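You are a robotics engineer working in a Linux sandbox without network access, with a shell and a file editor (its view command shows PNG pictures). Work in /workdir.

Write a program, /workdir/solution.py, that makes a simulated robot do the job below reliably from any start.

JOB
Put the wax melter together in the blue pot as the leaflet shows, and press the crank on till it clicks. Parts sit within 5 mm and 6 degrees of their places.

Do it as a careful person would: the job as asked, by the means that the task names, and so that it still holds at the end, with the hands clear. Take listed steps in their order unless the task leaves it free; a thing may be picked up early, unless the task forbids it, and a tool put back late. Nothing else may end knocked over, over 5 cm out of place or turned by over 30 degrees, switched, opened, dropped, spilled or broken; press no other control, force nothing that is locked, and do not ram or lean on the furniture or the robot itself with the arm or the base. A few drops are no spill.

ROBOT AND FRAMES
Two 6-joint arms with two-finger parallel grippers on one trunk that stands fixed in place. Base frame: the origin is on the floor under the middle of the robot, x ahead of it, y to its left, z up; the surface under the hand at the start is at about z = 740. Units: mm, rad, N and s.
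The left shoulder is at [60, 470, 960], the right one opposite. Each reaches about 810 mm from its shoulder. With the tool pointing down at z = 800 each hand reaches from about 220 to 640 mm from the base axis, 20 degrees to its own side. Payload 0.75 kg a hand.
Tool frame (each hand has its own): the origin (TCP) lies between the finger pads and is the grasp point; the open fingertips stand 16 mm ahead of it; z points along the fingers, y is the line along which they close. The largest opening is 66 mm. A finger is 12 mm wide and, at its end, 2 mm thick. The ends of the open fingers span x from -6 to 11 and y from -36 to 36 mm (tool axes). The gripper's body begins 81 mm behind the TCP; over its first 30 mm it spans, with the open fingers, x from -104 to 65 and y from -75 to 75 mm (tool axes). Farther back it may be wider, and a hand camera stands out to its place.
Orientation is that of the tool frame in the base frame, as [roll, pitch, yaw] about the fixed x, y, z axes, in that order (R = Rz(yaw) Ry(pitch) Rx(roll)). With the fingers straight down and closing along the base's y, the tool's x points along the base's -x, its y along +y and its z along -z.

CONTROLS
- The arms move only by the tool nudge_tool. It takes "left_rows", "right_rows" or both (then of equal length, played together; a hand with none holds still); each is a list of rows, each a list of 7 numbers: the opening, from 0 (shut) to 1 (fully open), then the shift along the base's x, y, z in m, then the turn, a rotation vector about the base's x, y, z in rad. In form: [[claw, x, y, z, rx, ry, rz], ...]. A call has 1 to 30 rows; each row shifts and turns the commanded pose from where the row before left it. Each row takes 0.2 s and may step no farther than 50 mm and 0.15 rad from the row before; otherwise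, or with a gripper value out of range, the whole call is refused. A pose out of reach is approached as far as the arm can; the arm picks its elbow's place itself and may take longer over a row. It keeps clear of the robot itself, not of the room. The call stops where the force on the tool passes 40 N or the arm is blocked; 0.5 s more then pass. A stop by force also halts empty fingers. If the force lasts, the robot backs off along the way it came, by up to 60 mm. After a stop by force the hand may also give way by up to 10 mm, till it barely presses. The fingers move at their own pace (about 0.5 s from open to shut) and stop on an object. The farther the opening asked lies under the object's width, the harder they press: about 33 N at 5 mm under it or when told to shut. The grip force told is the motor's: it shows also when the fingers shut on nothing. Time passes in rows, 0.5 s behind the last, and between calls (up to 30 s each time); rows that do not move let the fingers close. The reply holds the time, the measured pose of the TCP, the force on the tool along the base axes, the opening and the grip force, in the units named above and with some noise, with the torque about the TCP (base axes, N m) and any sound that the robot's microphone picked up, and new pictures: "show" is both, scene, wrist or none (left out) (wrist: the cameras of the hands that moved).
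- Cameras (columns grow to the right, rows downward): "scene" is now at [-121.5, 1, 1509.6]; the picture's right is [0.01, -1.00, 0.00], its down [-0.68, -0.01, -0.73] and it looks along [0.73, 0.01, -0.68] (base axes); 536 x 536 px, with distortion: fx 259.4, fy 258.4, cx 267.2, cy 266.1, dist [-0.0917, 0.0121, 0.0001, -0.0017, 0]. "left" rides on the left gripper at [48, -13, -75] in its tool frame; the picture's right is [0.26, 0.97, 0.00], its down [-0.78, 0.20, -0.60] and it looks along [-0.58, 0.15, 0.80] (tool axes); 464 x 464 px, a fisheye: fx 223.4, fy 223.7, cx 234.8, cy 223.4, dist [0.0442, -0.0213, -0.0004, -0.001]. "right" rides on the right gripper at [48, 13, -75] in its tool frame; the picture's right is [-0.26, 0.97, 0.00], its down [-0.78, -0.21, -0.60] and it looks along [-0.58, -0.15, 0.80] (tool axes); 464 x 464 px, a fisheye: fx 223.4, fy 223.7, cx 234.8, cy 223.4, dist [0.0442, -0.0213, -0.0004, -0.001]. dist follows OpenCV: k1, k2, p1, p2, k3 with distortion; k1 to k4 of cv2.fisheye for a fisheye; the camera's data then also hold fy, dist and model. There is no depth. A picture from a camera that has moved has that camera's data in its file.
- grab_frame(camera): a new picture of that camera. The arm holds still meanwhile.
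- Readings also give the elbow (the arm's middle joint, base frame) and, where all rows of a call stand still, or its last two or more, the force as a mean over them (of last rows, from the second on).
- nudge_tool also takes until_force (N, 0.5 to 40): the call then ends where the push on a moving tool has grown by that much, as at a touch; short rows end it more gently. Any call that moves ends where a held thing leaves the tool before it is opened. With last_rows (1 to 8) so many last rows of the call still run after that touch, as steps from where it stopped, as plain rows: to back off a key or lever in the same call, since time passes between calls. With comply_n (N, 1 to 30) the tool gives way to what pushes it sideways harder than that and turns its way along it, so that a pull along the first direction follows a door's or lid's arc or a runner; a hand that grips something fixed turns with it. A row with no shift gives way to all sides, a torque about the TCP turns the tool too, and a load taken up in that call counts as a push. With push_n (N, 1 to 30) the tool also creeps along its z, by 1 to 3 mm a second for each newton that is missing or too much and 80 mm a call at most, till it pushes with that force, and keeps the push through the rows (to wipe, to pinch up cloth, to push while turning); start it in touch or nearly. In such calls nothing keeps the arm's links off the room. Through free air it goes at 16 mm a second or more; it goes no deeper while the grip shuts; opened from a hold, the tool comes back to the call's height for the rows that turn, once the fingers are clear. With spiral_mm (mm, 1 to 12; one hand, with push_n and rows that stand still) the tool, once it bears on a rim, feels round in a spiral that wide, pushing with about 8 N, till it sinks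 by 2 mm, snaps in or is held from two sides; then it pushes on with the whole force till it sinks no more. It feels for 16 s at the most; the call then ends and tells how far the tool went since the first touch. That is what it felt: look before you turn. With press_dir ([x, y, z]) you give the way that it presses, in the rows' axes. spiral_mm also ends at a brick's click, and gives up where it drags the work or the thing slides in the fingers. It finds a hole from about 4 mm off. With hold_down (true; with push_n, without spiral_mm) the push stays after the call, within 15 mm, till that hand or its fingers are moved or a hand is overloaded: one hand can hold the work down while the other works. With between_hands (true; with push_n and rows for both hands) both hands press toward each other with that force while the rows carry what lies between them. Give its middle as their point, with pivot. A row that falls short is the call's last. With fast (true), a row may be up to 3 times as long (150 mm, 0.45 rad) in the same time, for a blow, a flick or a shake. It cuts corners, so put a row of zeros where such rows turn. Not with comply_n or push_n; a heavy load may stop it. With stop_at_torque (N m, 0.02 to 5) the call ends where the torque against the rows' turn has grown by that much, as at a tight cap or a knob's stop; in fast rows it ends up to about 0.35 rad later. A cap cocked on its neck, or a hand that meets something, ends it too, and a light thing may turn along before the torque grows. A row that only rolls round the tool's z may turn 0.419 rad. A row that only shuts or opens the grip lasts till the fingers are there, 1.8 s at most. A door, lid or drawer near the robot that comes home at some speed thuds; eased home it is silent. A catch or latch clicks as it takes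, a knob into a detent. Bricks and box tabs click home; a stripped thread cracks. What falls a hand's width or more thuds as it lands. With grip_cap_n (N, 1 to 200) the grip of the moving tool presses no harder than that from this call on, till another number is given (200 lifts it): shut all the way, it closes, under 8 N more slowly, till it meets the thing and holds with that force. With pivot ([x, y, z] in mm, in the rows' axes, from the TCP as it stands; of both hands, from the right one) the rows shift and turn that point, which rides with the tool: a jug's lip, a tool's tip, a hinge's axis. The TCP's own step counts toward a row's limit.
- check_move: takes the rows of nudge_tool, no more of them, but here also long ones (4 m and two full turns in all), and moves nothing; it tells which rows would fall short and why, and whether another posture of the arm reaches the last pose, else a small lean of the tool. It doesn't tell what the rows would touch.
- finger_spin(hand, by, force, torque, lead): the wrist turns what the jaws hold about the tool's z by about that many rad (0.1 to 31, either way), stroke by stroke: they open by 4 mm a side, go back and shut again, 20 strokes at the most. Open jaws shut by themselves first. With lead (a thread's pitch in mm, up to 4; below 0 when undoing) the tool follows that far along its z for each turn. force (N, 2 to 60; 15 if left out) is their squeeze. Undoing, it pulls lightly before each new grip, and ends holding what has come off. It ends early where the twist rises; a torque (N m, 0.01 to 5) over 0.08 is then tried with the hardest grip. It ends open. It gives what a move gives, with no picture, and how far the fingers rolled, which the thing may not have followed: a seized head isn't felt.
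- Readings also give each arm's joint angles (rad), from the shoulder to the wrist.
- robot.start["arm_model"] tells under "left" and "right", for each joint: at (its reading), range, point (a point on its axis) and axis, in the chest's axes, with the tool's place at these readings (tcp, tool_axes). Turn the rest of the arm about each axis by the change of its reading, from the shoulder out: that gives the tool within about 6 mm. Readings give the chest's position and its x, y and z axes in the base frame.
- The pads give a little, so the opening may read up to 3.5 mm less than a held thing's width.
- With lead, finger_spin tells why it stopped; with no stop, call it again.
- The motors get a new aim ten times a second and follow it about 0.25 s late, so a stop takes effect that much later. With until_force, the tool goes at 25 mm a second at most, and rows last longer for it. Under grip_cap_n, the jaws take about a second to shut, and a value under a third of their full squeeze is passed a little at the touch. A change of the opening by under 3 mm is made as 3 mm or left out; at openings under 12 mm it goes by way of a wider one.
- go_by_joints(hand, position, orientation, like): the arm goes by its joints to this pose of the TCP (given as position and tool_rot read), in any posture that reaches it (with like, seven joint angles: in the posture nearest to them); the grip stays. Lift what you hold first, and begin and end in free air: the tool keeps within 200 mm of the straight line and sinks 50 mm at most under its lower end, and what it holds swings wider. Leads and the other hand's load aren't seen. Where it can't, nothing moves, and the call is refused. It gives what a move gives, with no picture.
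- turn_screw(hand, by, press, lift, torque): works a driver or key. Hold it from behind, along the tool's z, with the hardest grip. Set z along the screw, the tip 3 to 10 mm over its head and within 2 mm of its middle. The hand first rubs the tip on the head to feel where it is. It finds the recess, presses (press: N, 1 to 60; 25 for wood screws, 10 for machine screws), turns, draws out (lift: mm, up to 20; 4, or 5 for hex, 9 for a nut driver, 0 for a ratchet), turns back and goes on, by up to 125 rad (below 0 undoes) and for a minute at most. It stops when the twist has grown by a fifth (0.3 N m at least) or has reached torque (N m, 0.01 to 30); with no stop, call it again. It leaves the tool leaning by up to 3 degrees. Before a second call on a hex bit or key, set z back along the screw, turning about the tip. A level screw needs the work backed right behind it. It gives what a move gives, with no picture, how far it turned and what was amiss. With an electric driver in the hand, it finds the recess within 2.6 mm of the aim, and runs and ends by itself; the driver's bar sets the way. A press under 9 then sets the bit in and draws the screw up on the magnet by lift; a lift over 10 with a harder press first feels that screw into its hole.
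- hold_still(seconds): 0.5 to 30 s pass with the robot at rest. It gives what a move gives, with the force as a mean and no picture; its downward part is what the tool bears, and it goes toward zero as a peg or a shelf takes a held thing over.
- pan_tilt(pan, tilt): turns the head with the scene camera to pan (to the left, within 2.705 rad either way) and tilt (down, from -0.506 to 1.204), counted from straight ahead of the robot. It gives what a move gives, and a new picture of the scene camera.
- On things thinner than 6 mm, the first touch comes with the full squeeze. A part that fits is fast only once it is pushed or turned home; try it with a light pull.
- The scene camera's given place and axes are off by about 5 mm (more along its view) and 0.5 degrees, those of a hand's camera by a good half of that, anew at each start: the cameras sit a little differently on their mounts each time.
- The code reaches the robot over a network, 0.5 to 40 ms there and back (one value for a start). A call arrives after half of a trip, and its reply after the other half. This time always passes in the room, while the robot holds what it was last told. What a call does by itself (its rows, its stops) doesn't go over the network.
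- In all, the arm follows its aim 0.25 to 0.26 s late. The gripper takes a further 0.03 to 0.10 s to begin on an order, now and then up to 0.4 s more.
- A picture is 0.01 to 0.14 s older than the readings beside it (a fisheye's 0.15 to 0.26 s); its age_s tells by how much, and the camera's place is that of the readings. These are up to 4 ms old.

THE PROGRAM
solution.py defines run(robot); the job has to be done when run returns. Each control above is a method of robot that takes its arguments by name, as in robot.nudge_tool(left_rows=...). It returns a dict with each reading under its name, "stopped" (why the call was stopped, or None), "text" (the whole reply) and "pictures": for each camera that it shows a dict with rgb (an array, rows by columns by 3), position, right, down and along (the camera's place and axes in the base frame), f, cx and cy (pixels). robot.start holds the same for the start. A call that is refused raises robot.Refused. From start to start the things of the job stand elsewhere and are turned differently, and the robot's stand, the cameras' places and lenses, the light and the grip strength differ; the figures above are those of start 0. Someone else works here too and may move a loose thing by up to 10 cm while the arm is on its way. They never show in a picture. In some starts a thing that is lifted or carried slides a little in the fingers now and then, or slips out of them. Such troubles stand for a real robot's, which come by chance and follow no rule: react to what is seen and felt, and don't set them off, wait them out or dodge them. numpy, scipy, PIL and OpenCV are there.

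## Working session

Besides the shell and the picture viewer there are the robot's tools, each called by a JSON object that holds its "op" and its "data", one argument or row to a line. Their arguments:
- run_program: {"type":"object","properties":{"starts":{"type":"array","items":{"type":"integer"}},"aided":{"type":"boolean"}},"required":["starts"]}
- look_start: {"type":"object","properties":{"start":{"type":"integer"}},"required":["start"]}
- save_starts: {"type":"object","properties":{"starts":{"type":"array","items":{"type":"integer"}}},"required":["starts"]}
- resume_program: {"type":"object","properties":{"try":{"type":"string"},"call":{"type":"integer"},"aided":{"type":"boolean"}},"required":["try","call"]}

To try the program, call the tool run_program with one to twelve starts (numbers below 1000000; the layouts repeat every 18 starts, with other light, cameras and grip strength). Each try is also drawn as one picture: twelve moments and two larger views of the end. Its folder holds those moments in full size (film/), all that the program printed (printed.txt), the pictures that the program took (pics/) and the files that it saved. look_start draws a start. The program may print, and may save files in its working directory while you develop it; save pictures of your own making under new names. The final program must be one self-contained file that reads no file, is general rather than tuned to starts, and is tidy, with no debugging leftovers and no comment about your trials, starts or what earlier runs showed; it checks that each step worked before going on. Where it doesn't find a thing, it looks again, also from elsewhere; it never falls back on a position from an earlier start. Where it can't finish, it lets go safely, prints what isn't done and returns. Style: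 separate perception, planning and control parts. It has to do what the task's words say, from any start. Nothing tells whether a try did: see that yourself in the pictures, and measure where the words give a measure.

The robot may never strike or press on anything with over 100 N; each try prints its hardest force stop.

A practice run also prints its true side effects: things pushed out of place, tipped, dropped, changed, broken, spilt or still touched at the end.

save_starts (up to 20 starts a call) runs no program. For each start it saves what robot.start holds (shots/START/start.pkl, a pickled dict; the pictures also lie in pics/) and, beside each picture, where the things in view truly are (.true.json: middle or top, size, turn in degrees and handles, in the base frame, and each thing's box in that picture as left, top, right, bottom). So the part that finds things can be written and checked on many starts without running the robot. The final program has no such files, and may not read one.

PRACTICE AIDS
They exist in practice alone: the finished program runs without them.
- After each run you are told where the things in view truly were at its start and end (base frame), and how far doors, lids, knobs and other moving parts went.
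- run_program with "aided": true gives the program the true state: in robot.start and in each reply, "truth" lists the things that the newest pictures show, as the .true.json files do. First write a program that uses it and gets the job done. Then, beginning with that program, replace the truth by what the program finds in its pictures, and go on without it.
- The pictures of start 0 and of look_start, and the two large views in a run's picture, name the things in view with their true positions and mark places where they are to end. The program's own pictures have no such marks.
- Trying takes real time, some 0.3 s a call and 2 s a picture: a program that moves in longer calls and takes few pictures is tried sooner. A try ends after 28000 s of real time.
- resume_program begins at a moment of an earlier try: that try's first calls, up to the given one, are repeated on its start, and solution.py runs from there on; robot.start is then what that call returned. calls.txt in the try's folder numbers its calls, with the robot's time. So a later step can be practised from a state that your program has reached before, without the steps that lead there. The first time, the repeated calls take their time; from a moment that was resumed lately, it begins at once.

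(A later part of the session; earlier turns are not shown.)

{"op": "run_program", "data": {
  "starts": [46,49,45,55,56,57,58,59,60,61,62,63],
  "aided": true
}}

```text
start 46: the program ran to its end; ended at 120 s after 48 calls; force stops 0; side effects: none; picture: runs/014_start46/film.png
truly, at the start (base frame, mm): water pot middle [495.0, -13.0, 807.0], turned 129.0 degrees; trivet middle [378.0, 242.0, 751.0], turned -90.0 degrees; wax pot middle [516.0, 306.0, 791.0], turned -90.0 degrees; stirrer middle [326.0, -268.0, 820.0], turned -90.0 degrees; melter lid middle [465.0, -278.0, 766.0], turned -90.0 degrees; wax strainer middle [493.0, 195.0, 760.0], turned -142.0 degrees; stopper middle [363.0, 352.0, 755.0], turned -90.0 degrees; dial thermometer middle [327.0, -359.0, 784.0], turned -90.0 degrees; crank middle [480.0, -388.0, 762.0], turned -90.0 degrees; stirrer block middle [326.0, -298.0, 760.0], turned -90.0 degrees; lid tray middle [421.0, -313.0, 746.0], turned -90.0 degrees; pot tray middle [448.0, 270.0, 746.0], turned -90.0 degrees
truly, at the end (base frame, mm): water pot middle [495.0, -13.0, 807.0], turned 129.0 degrees; trivet middle [378.0, 242.0, 751.0], turned -90.0 degrees; wax pot middle [516.0, 306.0, 791.0], turned -90.0 degrees; stirrer middle [326.0, -268.0, 820.0], turned -90.0 degrees; melter lid middle [465.0, -278.0, 766.0], turned -90.0 degrees; wax strainer middle [493.0, 195.0, 760.0], turned -142.0 degrees; stopper middle [363.0, 352.0, 755.0], turned -90.0 degrees; dial thermometer middle [327.0, -359.0, 784.0], turned -90.0 degrees; crank middle [480.0, -388.0, 762.0], turned -90.0 degrees; lid tray middle [421.0, -313.0, 746.0], turned -90.0 degrees; stirrer block middle [326.0, -298.0, 760.0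], turned -90.0 degrees; melter leaflet middle [792.0, -45.0, 873.0], turned -87.0 degrees; pot tray middle [448.0, 270.0, 746.0], turned -90.0 degrees
48 Traceback (most recent call last):
  File "solution.py", line 2028, in run
    try: _run(Spy(robot))
         ~~~~^^^^^^^^^^^^
  File "solution.py", line 1939, in run
    job.work()
    ~~~~~~~~^^
  File "solution.py", line 1929, in work
    self.survey()
    ~~~~~~~~~~~^^
  File "solution.py", line 1977, in new
    try: r = old(s, *a, **k)
             ~~~^^^^^^^^^^^^
  File "solution.py", line 1551, in survey
    maps = [self.calibrate(hand, tray) for hand, tray in zip(SIDE, self.trays)]
            ~~~~~~~~~~~~~~^^^^^^^^^^^^
  File "solution.py", line 1543, in calibrate
    loosen(thing, thing.pose if level else at_height(upright(thing.pose), z), 8, 0.2, 0.1)
    ~~~~~~^^^^^^^^^^^^^^^^^^^^^^^^^^^^^^^^^^^^^^^^^^^^^^^^^^^^^^^^^^^^^^^^^^^^^^^^^^^^^^^^
  File "solution.py", line 804, in loosen
    play = loose((mm, mm, height), (tilt, tilt, 3 if SYMMETRY[thing.name] else 0.01))
                                                     ~~~~~~~~^^^^^^^^^^^^
KeyError: 'block'

48 clock 120.3 cpu 32 wall 219

start 49: the program ran to its end; ended at 127 s after 48 calls; force stops 0; side effects: none; picture: runs/014_start49/film.png
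truly, at the start (base frame, mm): water pot middle [515.0, -29.0, 807.0], turned -98.0 degrees; trivet middle [382.0, 233.0, 751.0], turned -88.0 degrees; wax pot middle [517.0, 301.0, 791.0], turned -88.0 degrees; stirrer middle [337.0, -282.0, 820.0], turned -83.0 degrees; melter lid middle [476.0, -275.0, 766.0], turned -83.0 degrees; wax strainer middle [543.0, 162.0, 760.0], turned -137.0 degrees; stopper middle [363.0, 342.0, 755.0], turned -88.0 degrees; dial thermometer middle [348.0, -372.0, 784.0], turned -83.0 degrees; crank middle [504.0, -383.0, 762.0], turned -83.0 degrees; stirrer block middle [340.0, -312.0, 760.0], turned -83.0 degrees; lid tray middle [437.0, -315.0, 746.0], turned -83.0 degrees; pot tray middle [451.0, 263.0, 746.0], turned -88.0 degrees
truly, at the end (base frame, mm): water pot middle [515.0, -29.0, 807.0], turned -98.0 degrees; trivet middle [382.0, 233.0, 751.0], turned -88.0 degrees; wax pot middle [517.0, 301.0, 791.0], turned -88.0 degrees; stirrer middle [337.0, -282.0, 820.0], turned -83.0 degrees; melter lid middle [476.0, -275.0, 766.0], turned -83.0 degrees; wax strainer middle [543.0, 162.0, 760.0], turned -137.0 degrees; stopper middle [363.0, 342.0, 755.0], turned -88.0 degrees; dial thermometer middle [348.0, -372.0, 784.0], turned -83.0 degrees; crank middle [504.0, -383.0, 762.0], turned -83.0 degrees; lid tray middle [437.0, -315.0, 746.0], turned -83.0 degrees; stirrer block middle [340.0, -312.0, 760.0], turned -83.0 degrees; melter leaflet middle [782.0, -26.0, 873.0], turned -85.0 degrees; pot tray middle [451.0, 263.0, 746.0], turned -88.0 degrees
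48 Traceback (most recent call last):
  File "solution.py", line 2028, in run
    try: _run(Spy(robot))
         ~~~~^^^^^^^^^^^^
  File "solution.py", line 1939, in run
    job.work()
    ~~~~~~~~^^
  File "solution.py", line 1929, in work
    self.survey()
    ~~~~~~~~~~~^^
  File "solution.py", line 1977, in new
    try: r = old(s, *a, **k)
             ~~~^^^^^^^^^^^^
  File "solution.py", line 1551, in survey
    maps = [self.calibrate(hand, tray) for hand, tray in zip(SIDE, self.trays)]
            ~~~~~~~~~~~~~~^^^^^^^^^^^^
  File "solution.py", line 1543, in calibrate
    loosen(thing, thing.pose if level else at_height(upright(thing.pose), z), 8, 0.2, 0.1)
    ~~~~~~^^^^^^^^^^^^^^^^^^^^^^^^^^^^^^^^^^^^^^^^^^^^^^^^^^^^^^^^^^^^^^^^^^^^^^^^^^^^^^^^
  File "solution.py", line 804, in loosen
    play = loose((mm, mm, height), (tilt, tilt, 3 if SYMMETRY[thing.name] else 0.01))
                                                     ~~~~~~~~^^^^^^^^^^^^
KeyError: 'block'

48 clock 127.2 cpu 38 wall 261

start 45: the program ran to its end; ended at 130 s after 48 calls; force stops 0; side effects: none; picture: runs/014_start45/film.png
truly, at the start (base frame, mm): water pot middle [553.0, -33.0, 807.0], turned -178.0 degrees; trivet middle [437.0, 210.0, 751.0], turned -91.0 degrees; wax pot middle [576.0, 272.0, 791.0], turned -91.0 degrees; stirrer middle [403.0, -265.0, 820.0], turned -90.0 degrees; melter lid middle [542.0, -275.0, 766.0], turned -90.0 degrees; wax strainer middle [596.0, 157.0, 760.0], turned -91.0 degrees; stopper middle [423.0, 320.0, 755.0], turned -91.0 degrees; dial thermometer middle [403.0, -356.0, 784.0], turned -90.0 degrees; crank middle [571.0, -385.0, 753.0], turned -116.0 degrees; stirrer block middle [403.0, -295.0, 760.0],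 turned -90.0 degrees; lid tray middle [498.0, -310.0, 746.0], turned -90.0 degrees; pot tray middle [507.0, 237.0, 746.0], turned -91.0 degrees
truly, at the end (base frame, mm): water pot middle [553.0, -33.0, 807.0], turned -178.0 degrees; trivet middle [437.0, 210.0, 751.0], turned -91.0 degrees; wax pot middle [576.0, 272.0, 791.0], turned -91.0 degrees; stirrer middle [403.0, -265.0, 820.0], turned -90.0 degrees; melter lid middle [542.0, -275.0, 766.0], turned -90.0 degrees; wax strainer middle [596.0, 157.0, 760.0], turned -91.0 degrees; stopper middle [423.0, 320.0, 755.0], turned -91.0 degrees; dial thermometer middle [403.0, -356.0, 784.0], turned -90.0 degrees; crank middle [571.0, -385.0, 753.0], turned -116.0 degrees; stirrer block middle [403.0, -295.0, 760.0], turned -90.0 degrees; lid tray middle [498.0, -310.0, 746.0], turned -90.0 degrees; melter leaflet middle [838.0, -50.0, 873.0], turned -102.0 degrees; pot tray middle [507.0, 237.0, 746.0], turned -91.0 degrees
48 Traceback (most recent call last):
  File "solution.py", line 2028, in run
    try: _run(Spy(robot))
         ~~~~^^^^^^^^^^^^
  File "solution.py", line 1939, in run
    job.work()
    ~~~~~~~~^^
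  File "solution.py", line 1929, in work
    self.survey()
    ~~~~~~~~~~~^^
  File "solution.py", line 1977, in new
    try: r = old(s, *a, **k)
             ~~~^^^^^^^^^^^^
  File "solution.py", line 1551, in survey
    maps = [self.calibrate(hand, tray) for hand, tray in zip(SIDE, self.trays)]
            ~~~~~~~~~~~~~~^^^^^^^^^^^^
  File "solution.py", line 1543, in calibrate
    loosen(thing, thing.pose if level else at_height(upright(thing.pose), z), 8, 0.2, 0.1)
    ~~~~~~^^^^^^^^^^^^^^^^^^^^^^^^^^^^^^^^^^^^^^^^^^^^^^^^^^^^^^^^^^^^^^^^^^^^^^^^^^^^^^^^
  File "solution.py", line 804, in loosen
    play = loose((mm, mm, height), (tilt, tilt, 3 if SYMMETRY[thing.name] else 0.01))
                                                     ~~~~~~~~^^^^^^^^^^^^
KeyError: 'block'

48 clock 130.2 cpu 43 wall 260

start 55: the program ran to its end; ended at 140 s after 48 calls; force stops 0; side effects: none; picture: runs/014_start55/film.png
truly, at the start (base frame, mm): water pot middle [459.0, -23.0, 807.0], turned -129.0 degrees; trivet middle [328.0, 242.0, 751.0], turned -90.0 degrees; wax pot middle [466.0, 306.0, 791.0], turned -90.0 degrees; stirrer middle [289.0, -265.0, 820.0], turned -92.0 degrees; melter lid middle [427.0, -280.0, 766.0], turned -92.0 degrees; wax strainer middle [479.0, 177.0, 760.0], turned -166.0 degrees; stopper middle [313.0, 352.0, 755.0], turned -90.0 degrees; dial thermometer middle [285.0, -355.0, 784.0], turned -92.0 degrees; crank middle [437.0, -391.0, 762.0], turned -92.0 degrees; stirrer block middle [287.0, -294.0, 760.0], turned -92.0 degrees; lid tray middle [382.0, -313.0, 746.0], turned -92.0 degrees; pot tray middle [398.0, 270.0, 746.0], turned -90.0 degrees; melter leaflet middle [744.0, 22.0, 873.0], turned -86.0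 degrees
truly, at the end (base frame, mm): water pot middle [459.0, -23.0, 807.0], turned -129.0 degrees; trivet middle [328.0, 242.0, 751.0], turned -90.0 degrees; wax pot middle [466.0, 306.0, 791.0], turned -90.0 degrees; stirrer middle [289.0, -265.0, 820.0], turned -92.0 degrees; melter lid middle [427.0, -280.0, 766.0], turned -92.0 degrees; wax strainer middle [479.0, 177.0, 760.0], turned -166.0 degrees; stopper middle [313.0, 352.0, 755.0], turned -90.0 degrees; dial thermometer middle [285.0, -355.0, 784.0], turned -92.0 degrees; crank middle [437.0, -391.0, 762.0], turned -92.0 degrees; lid tray middle [382.0, -313.0, 746.0], turned -92.0 degrees; stirrer block middle [287.0, -294.0, 760.0], turned -92.0 degrees; melter leaflet middle [744.0, 22.0, 873.0], turned -86.0 degrees; pot tray middle [398.0, 270.0, 746.0], turned -90.0 degrees
48 Traceback (most recent call last):
  File "solution.py", line 2028, in run
    try: _run(Spy(robot))
         ~~~~^^^^^^^^^^^^
  File "solution.py", line 1939, in run
    job.work()
    ~~~~~~~~^^
  File "solution.py", line 1929, in work
    self.survey()
    ~~~~~~~~~~~^^
  File "solution.py", line 1977, in new
    try: r = old(s, *a, **k)
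             ~~~^^^^^^^^^^^^
  File "solution.py", line 1551, in survey
    maps = [self.calibrate(hand, tray) for hand, tray in zip(SIDE, self.trays)]
            ~~~~~~~~~~~~~~^^^^^^^^^^^^
  File "solution.py", line 1543, in calibrate
    loosen(thing, thing.pose if level else at_height(upright(thing.pose), z), 8, 0.2, 0.1)
    ~~~~~~^^^^^^^^^^^^^^^^^^^^^^^^^^^^^^^^^^^^^^^^^^^^^^^^^^^^^^^^^^^^^^^^^^^^^^^^^^^^^^^^
  File "solution.py", line 804, in loosen
    play = loose((mm, mm, height), (tilt, tilt, 3 if SYMMETRY[thing.name] else 0.01))
                                                     ~~~~~~~~^^^^^^^^^^^^
KeyError: 'block'

48 clock 140.3 cpu 100 wall 354

start 56: the program ran to its end; ended at 132 s after 48 calls; force stops 0; side effects: none; picture: runs/014_start56/film.png
truly, at the start (base frame, mm): water pot middle [502.0, -67.0, 807.0], turned -179.0 degrees; trivet middle [377.0, 223.0, 751.0], turned -95.0 degrees; wax pot middle [520.0, 275.0, 791.0], turned -95.0 degrees; stirrer middle [343.0, -265.0, 820.0], turned -90.0 degrees; melter lid middle [482.0, -276.0, 766.0], turned -90.0 degrees; wax strainer middle [532.0, 160.0, 760.0], turned -95.0 degrees; stopper middle [372.0, 334.0, 755.0], turned -95.0 degrees; dial thermometer middle [343.0, -356.0, 784.0], turned -90.0 degrees; crank middle [506.0, -395.0, 753.0], turned -41.0 degrees; stirrer block middle [343.0, -295.0, 760.0], turned -90.0 degrees; lid tray middle [438.0, -311.0, 746.0], turned -90.0 degrees; pot tray middle [449.0, 245.0, 746.0], turned -95.0 degrees
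truly, at the end (base frame, mm): water pot middle [502.0, -67.0, 807.0], turned -179.0 degrees; trivet middle [377.0, 223.0, 751.0], turned -95.0 degrees; wax pot middle [520.0, 275.0, 791.0], turned -95.0 degrees; stirrer middle [343.0, -265.0, 820.0], turned -90.0 degrees; melter lid middle [482.0, -276.0, 766.0], turned -90.0 degrees; wax strainer middle [532.0, 160.0, 760.0], turned -95.0 degrees; stopper middle [372.0, 334.0, 755.0], turned -95.0 degrees; dial thermometer middle [343.0, -356.0, 784.0], turned -90.0 degrees; crank middle [506.0, -395.0, 753.0], turned -41.0 degrees; lid tray middle [438.0, -311.0, 746.0], turned -90.0 degrees; stirrer block middle [343.0, -295.0, 760.0], turned -90.0 degrees; melter leaflet middle [765.0, -19.0, 873.0], turned -82.0 degrees; pot tray middle [449.0, 245.0, 746.0], turned -95.0 degrees
48 Traceback (most recent call last):
  File "solution.py", line 2028, in run
    try: _run(Spy(robot))
         ~~~~^^^^^^^^^^^^
  File "solution.py", line 1939, in run
    job.work()
    ~~~~~~~~^^
  File "solution.py", line 1929, in work
    self.survey()
    ~~~~~~~~~~~^^
  File "solution.py", line 1977, in new
    try: r = old(s, *a, **k)
             ~~~^^^^^^^^^^^^
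  File "solution.py", line 1551, in survey
    maps = [self.calibrate(hand, tray) for hand, tray in zip(SIDE, self.trays)]
            ~~~~~~~~~~~~~~^^^^^^^^^^^^
  File "solution.py", line 1543, in calibrate
    loosen(thing, thing.pose if level else at_height(upright(thing.pose), z), 8, 0.2, 0.1)
    ~~~~~~^^^^^^^^^^^^^^^^^^^^^^^^^^^^^^^^^^^^^^^^^^^^^^^^^^^^^^^^^^^^^^^^^^^^^^^^^^^^^^^^
  File "solution.py", line 804, in loosen
    play = loose((mm, mm, height), (tilt, tilt, 3 if SYMMETRY[thing.name] else 0.01))
                                                     ~~~~~~~~^^^^^^^^^^^^
KeyError: 'block'

48 clock 131.5 cpu 43 wall 268

start 57: the program ran to its end; ended at 134 s after 48 calls; force stops 0; side effects: none; picture: runs/014_start57/film.png
truly, at the start (base frame, mm): water pot middle [478.0, -15.0, 807.0], turned 67.0 degrees; trivet middle [370.0, 259.0, 751.0], turned -96.0 degrees; wax pot middle [513.0, 309.0, 791.0], turned -96.0 degrees; stirrer middle [343.0, -265.0, 820.0], turned -93.0 degrees; melter lid middle [481.0, -282.0, 766.0], turned -93.0 degrees; wax strainer middle [488.0, 199.0, 760.0], turned 138.0 degrees; stopper middle [366.0, 370.0, 755.0], turned -96.0 degrees; dial thermometer middle [339.0, -356.0, 784.0], turned -93.0 degrees; crank middle [465.0, -377.0, 753.0], turned -130.0 degrees; stirrer block middle [342.0, -295.0, 760.0], turned -93.0 degrees; pot tray middle [442.0, 280.0, 746.0], turned -96.0 degrees; lid tray middle [436.0, -315.0, 746.0], turned -93.0 degrees
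truly, at the end (base frame, mm): water pot middle [478.0, -15.0, 807.0], turned 67.0 degrees; trivet middle [370.0, 259.0, 751.0], turned -96.0 degrees; wax pot middle [513.0, 309.0, 791.0], turned -96.0 degrees; stirrer middle [343.0, -265.0, 820.0], turned -93.0 degrees; melter lid middle [481.0, -282.0, 766.0], turned -93.0 degrees; wax strainer middle [488.0, 199.0, 760.0], turned 138.0 degrees; stopper middle [366.0, 370.0, 755.0], turned -96.0 degrees; dial thermometer middle [339.0, -356.0, 784.0], turned -93.0 degrees; crank middle [465.0, -377.0, 753.0], turned -130.0 degrees; stirrer block middle [342.0, -295.0, 760.0], turned -93.0 degrees; lid tray middle [436.0, -315.0, 746.0], turned -93.0 degrees; melter leaflet middle [764.0, 20.0, 873.0], turned -87.0 degrees; pot tray middle [442.0, 280.0, 746.0], turned -96.0 degrees
48 Traceback (most recent call last):
  File "solution.py", line 2028, in run
    try: _run(Spy(robot))
         ~~~~^^^^^^^^^^^^
  File "solution.py", line 1939, in run
    job.work()
    ~~~~~~~~^^
  File "solution.py", line 1929, in work
    self.survey()
    ~~~~~~~~~~~^^
  File "solution.py", line 1977, in new
    try: r = old(s, *a, **k)
             ~~~^^^^^^^^^^^^
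  File "solution.py", line 1551, in survey
    maps = [self.calibrate(hand, tray) for hand, tray in zip(SIDE, self.trays)]
            ~~~~~~~~~~~~~~^^^^^^^^^^^^
  File "solution.py", line 1543, in calibrate
    loosen(thing, thing.pose if level else at_height(upright(thing.pose), z), 8, 0.2, 0.1)
    ~~~~~~^^^^^^^^^^^^^^^^^^^^^^^^^^^^^^^^^^^^^^^^^^^^^^^^^^^^^^^^^^^^^^^^^^^^^^^^^^^^^^^^
  File "solution.py", line 804, in loosen
    play = loose((mm, mm, height), (tilt, tilt, 3 if SYMMETRY[thing.name] else 0.01))
                                                     ~~~~~~~~^^^^^^^^^^^^
KeyError: 'block'

48 clock 133.6 cpu 43 wall 275

start 58: the program ran to its end; ended at 132 s after 48 calls; force stops 0; side effects: none; picture: runs/014_start58/film.png
truly, at the start (base frame, mm): water pot middle [529.0, -20.0, 807.0], turned -113.0 degrees; trivet middle [379.0, 241.0, 751.0], turned -89.0 degrees; wax pot middle [517.0, 307.0, 791.0], turned -89.0 degrees; stirrer middle [353.0, -265.0, 820.0], turned -90.0 degrees; melter lid middle [492.0, -275.0, 766.0], turned -90.0 degrees; wax strainer middle [526.0, 167.0, 760.0], turned 151.0 degrees; stopper middle [363.0, 351.0, 755.0], turned -89.0 degrees; dial thermometer middle [353.0, -356.0, 784.0], turned -90.0 degrees; crank middle [524.0, -388.0, 753.0], turned -111.0 degrees; stirrer block middle [353.0, -295.0, 760.0], turned -90.0 degrees; pot tray middle [449.0, 270.0, 746.0], turned -89.0 degrees; lid tray middle [448.0, -310.0, 746.0], turned -90.0 degrees
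truly, at the end (base frame, mm): water pot middle [529.0, -20.0, 807.0], turned -113.0 degrees; trivet middle [379.0, 241.0, 751.0], turned -89.0 degrees; wax pot middle [517.0, 307.0, 791.0], turned -89.0 degrees; stirrer middle [353.0, -265.0, 820.0], turned -90.0 degrees; melter lid middle [492.0, -275.0, 766.0], turned -90.0 degrees; wax strainer middle [526.0, 167.0, 760.0], turned 151.0 degrees; stopper middle [363.0, 351.0, 755.0], turned -89.0 degrees; dial thermometer middle [353.0, -356.0, 784.0], turned -90.0 degrees; crank middle [524.0, -388.0, 753.0], turned -111.0 degrees; lid tray middle [448.0, -310.0, 746.0], turned -90.0 degrees; stirrer block middle [353.0, -295.0, 760.0], turned -90.0 degrees; melter leaflet middle [789.0, -39.0, 873.0], turned -85.0 degrees; pot tray middle [449.0, 270.0, 746.0], turned -89.0 degrees
48 Traceback (most recent call last):
  File "solution.py", line 2028, in run
    try: _run(Spy(robot))
         ~~~~^^^^^^^^^^^^
  File "solution.py", line 1939, in run
    job.work()
    ~~~~~~~~^^
  File "solution.py", line 1929, in work
    self.survey()
    ~~~~~~~~~~~^^
  File "solution.py", line 1977, in new
    try: r = old(s, *a, **k)
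             ~~~^^^^^^^^^^^^
  File "solution.py", line 1551, in survey
    maps = [self.calibrate(hand, tray) for hand, tray in zip(SIDE, self.trays)]
            ~~~~~~~~~~~~~~^^^^^^^^^^^^
  File "solution.py", line 1543, in calibrate
    loosen(thing, thing.pose if level else at_height(upright(thing.pose), z), 8, 0.2, 0.1)
    ~~~~~~^^^^^^^^^^^^^^^^^^^^^^^^^^^^^^^^^^^^^^^^^^^^^^^^^^^^^^^^^^^^^^^^^^^^^^^^^^^^^^^^
  File "solution.py", line 804, in loosen
    play = loose((mm, mm, height), (tilt, tilt, 3 if SYMMETRY[thing.name] else 0.01))
                                                     ~~~~~~~~^^^^^^^^^^^^
KeyError: 'block'

48 clock 132.0 cpu 42 wall 274

start 59: the program ran to its end; ended at 140 s after 48 calls; force stops 0; side effects: none; picture: runs/014_start59/film.png
truly, at the start (base frame, mm): water pot middle [497.0, -23.0, 807.0], turned 89.0 degrees; trivet middle [374.0, 243.0, 751.0], turned -101.0 degrees; wax pot middle [522.0, 281.0, 791.0], turned -101.0 degrees; stirrer middle [344.0, -262.0, 820.0], turned -93.0 degrees; melter lid middle [482.0, -278.0, 766.0], turned -93.0 degrees; wax strainer middle [522.0, 164.0, 760.0], turned -101.0 degrees; stopper middle [380.0, 354.0, 755.0], turned -101.0 degrees; dial thermometer middle [340.0, -353.0, 784.0], turned -93.0 degrees; crank middle [465.0, -389.0, 753.0], turned 157.0 degrees; stirrer block middle [343.0, -292.0, 760.0], turned -93.0 degrees; pot tray middle [448.0, 258.0, 746.0], turned -101.0 degrees; lid tray middle [437.0, -311.0, 746.0], turned -93.0 degrees
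truly, at the end (base frame, mm): water pot middle [497.0, -23.0, 807.0], turned 89.0 degrees; trivet middle [374.0, 243.0, 751.0], turned -101.0 degrees; wax pot middle [522.0, 281.0, 791.0], turned -101.0 degrees; stirrer middle [344.0, -262.0, 820.0], turned -93.0 degrees; melter lid middle [482.0, -278.0, 766.0], turned -93.0 degrees; wax strainer middle [522.0, 164.0, 760.0], turned -101.0 degrees; stopper middle [380.0, 354.0, 755.0], turned -101.0 degrees; dial thermometer middle [340.0, -353.0, 784.0], turned -93.0 degrees; crank middle [465.0, -389.0, 753.0], turned 157.0 degrees; lid tray middle [437.0, -311.0, 746.0], turned -93.0 degrees; stirrer block middle [343.0, -292.0, 760.0], turned -93.0 degrees; melter leaflet middle [770.0, -72.0, 873.0], turned -85.0 degrees; pot tray middle [448.0, 258.0, 746.0], turned -101.0 degrees
48 Traceback (most recent call last):
  File "solution.py", line 2028, in run
    try: _run(Spy(robot))
         ~~~~^^^^^^^^^^^^
  File "solution.py", line 1939, in run
    job.work()
    ~~~~~~~~^^
  File "solution.py", line 1929, in work
    self.survey()
    ~~~~~~~~~~~^^
  File "solution.py", line 1977, in new
    try: r = old(s, *a, **k)
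             ~~~^^^^^^^^^^^^
  File "solution.py", line 1551, in survey
    maps = [self.calibrate(hand, tray) for hand, tray in zip(SIDE, self.trays)]
            ~~~~~~~~~~~~~~^^^^^^^^^^^^
  File "solution.py", line 1543, in calibrate
    loosen(thing, thing.pose if level else at_height(upright(thing.pose), z), 8, 0.2, 0.1)
    ~~~~~~^^^^^^^^^^^^^^^^^^^^^^^^^^^^^^^^^^^^^^^^^^^^^^^^^^^^^^^^^^^^^^^^^^^^^^^^^^^^^^^^
  File "solution.py", line 804, in loosen
    play = loose((mm, mm, height), (tilt, tilt, 3 if SYMMETRY[thing.name] else 0.01))
                                                     ~~~~~~~~^^^^^^^^^^^^
KeyError: 'block'

48 clock 140.4 cpu 102 wall 334

start 60: the program ran to its end; ended at 127 s after 48 calls; force stops 0; side effects: none; picture: runs/014_start60/film.png
truly, at the start (base frame, mm): water pot middle [505.0, -27.0, 807.0], turned 2.0 degrees; trivet middle [397.0, 203.0, 751.0], turned -89.0 degrees; wax pot middle [534.0, 270.0, 791.0], turned -89.0 degrees; stirrer middle [342.0, -286.0, 820.0], turned -84.0 degrees; melter lid middle [481.0, -282.0, 766.0], turned -84.0 degrees; wax strainer middle [597.0, 153.0, 760.0], turned -10.0 degrees; stopper middle [380.0, 313.0, 755.0], turned -89.0 degrees; dial thermometer middle [352.0, -377.0, 784.0], turned -84.0 degrees; crank middle [507.0, -390.0, 762.0], turned -84.0 degrees; pot tray middle [467.0, 233.0, 746.0], turned -89.0 degrees; stirrer block middle [345.0, -316.0, 760.0], turned -84.0 degrees; lid tray middle [441.0, -322.0, 746.0], turned -84.0 degrees
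truly, at the end (base frame, mm): water pot middle [505.0, -27.0, 807.0], turned 2.0 degrees; trivet middle [397.0, 203.0, 751.0], turned -89.0 degrees; wax pot middle [534.0, 270.0, 791.0], turned -89.0 degrees; stirrer middle [342.0, -286.0, 820.0], turned -84.0 degrees; melter lid middle [481.0, -282.0, 766.0], turned -84.0 degrees; wax strainer middle [597.0, 153.0, 760.0], turned -10.0 degrees; stopper middle [380.0, 313.0, 755.0], turned -89.0 degrees; dial thermometer middle [352.0, -377.0, 784.0], turned -84.0 degrees; crank middle [507.0, -390.0, 762.0], turned -84.0 degrees; lid tray middle [441.0, -322.0, 746.0], turned -84.0 degrees; stirrer block middle [345.0, -316.0, 760.0], turned -84.0 degrees; melter leaflet middle [762.0, -10.0, 873.0], turned -93.0 degrees; pot tray middle [467.0, 233.0, 746.0], turned -89.0 degrees
48 Traceback (most recent call last):
  File "solution.py", line 2028, in run
    try: _run(Spy(robot))
         ~~~~^^^^^^^^^^^^
  File "solution.py", line 1939, in run
    job.work()
    ~~~~~~~~^^
  File "solution.py", line 1929, in work
    self.survey()
    ~~~~~~~~~~~^^
  File "solution.py", line 1977, in new
    try: r = old(s, *a, **k)
             ~~~^^^^^^^^^^^^
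  File "solution.py", line 1551, in survey
    maps = [self.calibrate(hand, tray) for hand, tray in zip(SIDE, self.trays)]
            ~~~~~~~~~~~~~~^^^^^^^^^^^^
  File "solution.py", line 1543, in calibrate
    loosen(thing, thing.pose if level else at_height(upright(thing.pose), z), 8, 0.2, 0.1)
    ~~~~~~^^^^^^^^^^^^^^^^^^^^^^^^^^^^^^^^^^^^^^^^^^^^^^^^^^^^^^^^^^^^^^^^^^^^^^^^^^^^^^^^
  File "solution.py", line 804, in loosen
    play = loose((mm, mm, height), (tilt, tilt, 3 if SYMMETRY[thing.name] else 0.01))
                                                     ~~~~~~~~^^^^^^^^^^^^
KeyError: 'block'

48 clock 127.3 cpu 37 wall 258

start 61: the program ran to its end; ended at 128 s after 48 calls; force stops 0; side effects: none; picture: runs/014_start61/film.png
truly, at the start (base frame, mm): water pot middle [447.0, 8.0, 807.0], turned -94.0 degrees; trivet middle [327.0, 241.0, 751.0], turned -91.0 degrees; wax pot middle [466.0, 302.0, 791.0], turned -91.0 degrees; stirrer middle [299.0, -276.0, 820.0], turned -87.0 degrees; melter lid middle [438.0, -279.0, 766.0], turned -87.0 degrees; wax strainer middle [442.0, 185.0, 760.0], turned -106.0 degrees; stopper middle [314.0, 351.0, 755.0], turned -91.0 degrees; dial thermometer middle [304.0, -367.0, 784.0], turned -87.0 degrees; crank middle [488.0, -395.0, 753.0], turned 176.0 degrees; stirrer block middle [300.0, -306.0, 760.0], turned -87.0 degrees; lid tray middle [396.0, -316.0, 746.0], turned -87.0 degrees; pot tray middle [398.0, 268.0, 746.0], turned -91.0 degrees; melter leaflet middle [708.0, 13.0, 873.0], turned -91.0 degrees
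truly, at the end (base frame, mm): water pot middle [447.0, 8.0, 807.0], turned -94.0 degrees; trivet middle [327.0, 241.0, 751.0], turned -91.0 degrees; wax pot middle [466.0, 302.0, 791.0], turned -91.0 degrees; stirrer middle [299.0, -276.0, 820.0], turned -87.0 degrees; melter lid middle [438.0, -279.0, 766.0], turned -87.0 degrees; wax strainer middle [442.0, 185.0, 760.0], turned -106.0 degrees; stopper middle [314.0, 351.0, 755.0], turned -91.0 degrees; dial thermometer middle [304.0, -367.0, 784.0], turned -87.0 degrees; crank middle [488.0, -395.0, 753.0], turned 176.0 degrees; stirrer block middle [300.0, -306.0, 760.0], turned -87.0 degrees; lid tray middle [396.0, -316.0, 746.0], turned -87.0 degrees; melter leaflet middle [708.0, 13.0, 873.0], turned -91.0 degrees; pot tray middle [398.0, 268.0, 746.0], turned -91.0 degrees
48 Traceback (most recent call last):
  File "solution.py", line 2028, in run
    try: _run(Spy(robot))
         ~~~~^^^^^^^^^^^^
  File "solution.py", line 1939, in run
    job.work()
    ~~~~~~~~^^
  File "solution.py", line 1929, in work
    self.survey()
    ~~~~~~~~~~~^^
  File "solution.py", line 1977, in new
    try: r = old(s, *a, **k)
             ~~~^^^^^^^^^^^^
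  File "solution.py", line 1551, in survey
    maps = [self.calibrate(hand, tray) for hand, tray in zip(SIDE, self.trays)]
            ~~~~~~~~~~~~~~^^^^^^^^^^^^
  File "solution.py", line 1543, in calibrate
    loosen(thing, thing.pose if level else at_height(upright(thing.pose), z), 8, 0.2, 0.1)
    ~~~~~~^^^^^^^^^^^^^^^^^^^^^^^^^^^^^^^^^^^^^^^^^^^^^^^^^^^^^^^^^^^^^^^^^^^^^^^^^^^^^^^^
  File "solution.py", line 804, in loosen
    play = loose((mm, mm, height), (tilt, tilt, 3 if SYMMETRY[thing.name] else 0.01))
                                                     ~~~~~~~~^^^^^^^^^^^^
KeyError: 'block'

48 clock 127.7 cpu 38 wall 257

start 62: the program ran to its end; ended at 132 s after 48 calls; force stops 0; side effects: none; picture: runs/014_start62/film.png
truly, at the start (base frame, mm): water pot middle [559.0, -75.0, 807.0], turned -85.0 degrees; trivet middle [438.0, 166.0, 751.0], turned -85.0 degrees; wax pot middle [569.0, 243.0, 791.0], turned -85.0 degrees; stirrer middle [388.0, -327.0, 820.0], turned -88.0 degrees; melter lid middle [527.0, -334.0, 766.0], turned -88.0 degrees; wax strainer middle [582.0, 111.0, 760.0], turned 128.0 degrees; stopper middle [413.0, 275.0, 755.0], turned -85.0 degrees; dial thermometer middle [391.0, -418.0, 784.0], turned -88.0 degrees; crank middle [545.0, -443.0, 762.0], turned -88.0 degrees; stirrer block middle [389.0, -357.0, 760.0], turned -88.0 degrees; lid tray middle [484.0, -370.0, 746.0], turned -88.0 degrees; pot tray middle [505.0, 201.0, 746.0], turned -85.0 degrees
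truly, at the end (base frame, mm): water pot middle [559.0, -75.0, 807.0], turned -85.0 degrees; trivet middle [438.0, 166.0, 751.0], turned -85.0 degrees; wax pot middle [569.0, 243.0, 791.0], turned -85.0 degrees; stirrer middle [388.0, -327.0, 820.0], turned -88.0 degrees; melter lid middle [527.0, -334.0, 766.0], turned -88.0 degrees; wax strainer middle [582.0, 111.0, 760.0], turned 128.0 degrees; stopper middle [413.0, 275.0, 755.0], turned -85.0 degrees; dial thermometer middle [391.0, -418.0, 784.0], turned -88.0 degrees; crank middle [545.0, -443.0, 762.0], turned -88.0 degrees; lid tray middle [484.0, -370.0, 746.0], turned -88.0 degrees; stirrer block middle [389.0, -357.0, 760.0], turned -88.0 degrees; melter leaflet middle [844.0, -29.0, 873.0], turned -90.0 degrees; pot tray middle [505.0, 201.0, 746.0], turned -85.0 degrees
48 Traceback (most recent call last):
  File "solution.py", line 2028, in run
    try: _run(Spy(robot))
         ~~~~^^^^^^^^^^^^
  File "solution.py", line 1939, in run
    job.work()
    ~~~~~~~~^^
  File "solution.py", line 1929, in work
    self.survey()
    ~~~~~~~~~~~^^
  File "solution.py", line 1977, in new
    try: r = old(s, *a, **k)
             ~~~^^^^^^^^^^^^
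  File "solution.py", line 1551, in survey
    maps = [self.calibrate(hand, tray) for hand, tray in zip(SIDE, self.trays)]
            ~~~~~~~~~~~~~~^^^^^^^^^^^^
  File "solution.py", line 1543, in calibrate
    loosen(thing, thing.pose if level else at_height(upright(thing.pose), z), 8, 0.2, 0.1)
    ~~~~~~^^^^^^^^^^^^^^^^^^^^^^^^^^^^^^^^^^^^^^^^^^^^^^^^^^^^^^^^^^^^^^^^^^^^^^^^^^^^^^^^
  File "solution.py", line 804, in loosen
    play = loose((mm, mm, height), (tilt, tilt, 3 if SYMMETRY[thing.name] else 0.01))
                                                     ~~~~~~~~^^^^^^^^^^^^
KeyError: 'block'

48 clock 131.7 cpu 43 wall 275

start 63: the program ran to its end; ended at 133 s after 48 calls; force stops 0; side effects: none; picture: runs/014_start63/film.png
truly, at the start (base frame, mm): water pot middle [553.0, -33.0, 807.0], turned -178.0 degrees; trivet middle [436.0, 210.0, 751.0], turned -91.0 degrees; wax pot middle [576.0, 272.0, 791.0], turned -91.0 degrees; stirrer middle [403.0, -265.0, 820.0], turned -90.0 degrees; melter lid middle [542.0, -275.0, 766.0], turned -90.0 degrees; wax strainer middle [596.0, 158.0, 760.0], turned -91.0 degrees; stopper middle [423.0, 321.0, 755.0], turned -91.0 degrees; dial thermometer middle [404.0, -356.0, 784.0], turned -90.0 degrees; crank middle [571.0, -384.0, 753.0], turned -116.0 degrees; pot tray middle [507.0, 237.0, 746.0], turned -91.0 degrees; stirrer block middle [403.0, -295.0, 760.0], turned -90.0 degrees; lid tray middle [498.0, -310.0, 746.0], turned -90.0 degrees
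truly, at the end (base frame, mm): water pot middle [553.0, -33.0, 807.0], turned -178.0 degrees; trivet middle [436.0, 210.0, 751.0], turned -91.0 degrees; wax pot middle [576.0, 272.0, 791.0], turned -91.0 degrees; stirrer middle [403.0, -265.0, 820.0], turned -90.0 degrees; melter lid middle [542.0, -275.0, 766.0], turned -90.0 degrees; wax strainer middle [596.0, 158.0, 760.0], turned -91.0 degrees; stopper middle [423.0, 321.0, 755.0], turned -91.0 degrees; dial thermometer middle [404.0, -356.0, 784.0], turned -90.0 degrees; crank middle [571.0, -384.0, 753.0], turned -116.0 degrees; stirrer block middle [403.0, -295.0, 760.0], turned -90.0 degrees; lid tray middle [498.0, -310.0, 746.0], turned -90.0 degrees; melter leaflet middle [838.0, -50.0, 873.0], turned -102.0 degrees; pot tray middle [507.0, 237.0, 746.0], turned -91.0 degrees
48 Traceback (most recent call last):
  File "solution.py", line 2028, in run
    try: _run(Spy(robot))
         ~~~~^^^^^^^^^^^^
  File "solution.py", line 1939, in run
    job.work()
    ~~~~~~~~^^
  File "solution.py", line 1929, in work
    self.survey()
    ~~~~~~~~~~~^^
  File "solution.py", line 1977, in new
    try: r = old(s, *a, **k)
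             ~~~^^^^^^^^^^^^
  File "solution.py", line 1551, in survey
    maps = [self.calibrate(hand, tray) for hand, tray in zip(SIDE, self.trays)]
            ~~~~~~~~~~~~~~^^^^^^^^^^^^
  File "solution.py", line 1543, in calibrate
    loosen(thing, thing.pose if level else at_height(upright(thing.pose), z), 8, 0.2, 0.1)
    ~~~~~~^^^^^^^^^^^^^^^^^^^^^^^^^^^^^^^^^^^^^^^^^^^^^^^^^^^^^^^^^^^^^^^^^^^^^^^^^^^^^^^^
  File "solution.py", line 804, in loosen
    play = loose((mm, mm, height), (tilt, tilt, 3 if SYMMETRY[thing.name] else 0.01))
                                                     ~~~~~~~~^^^^^^^^^^^^
KeyError: 'block'

48 clock 132.6 cpu 43 wall 270
```

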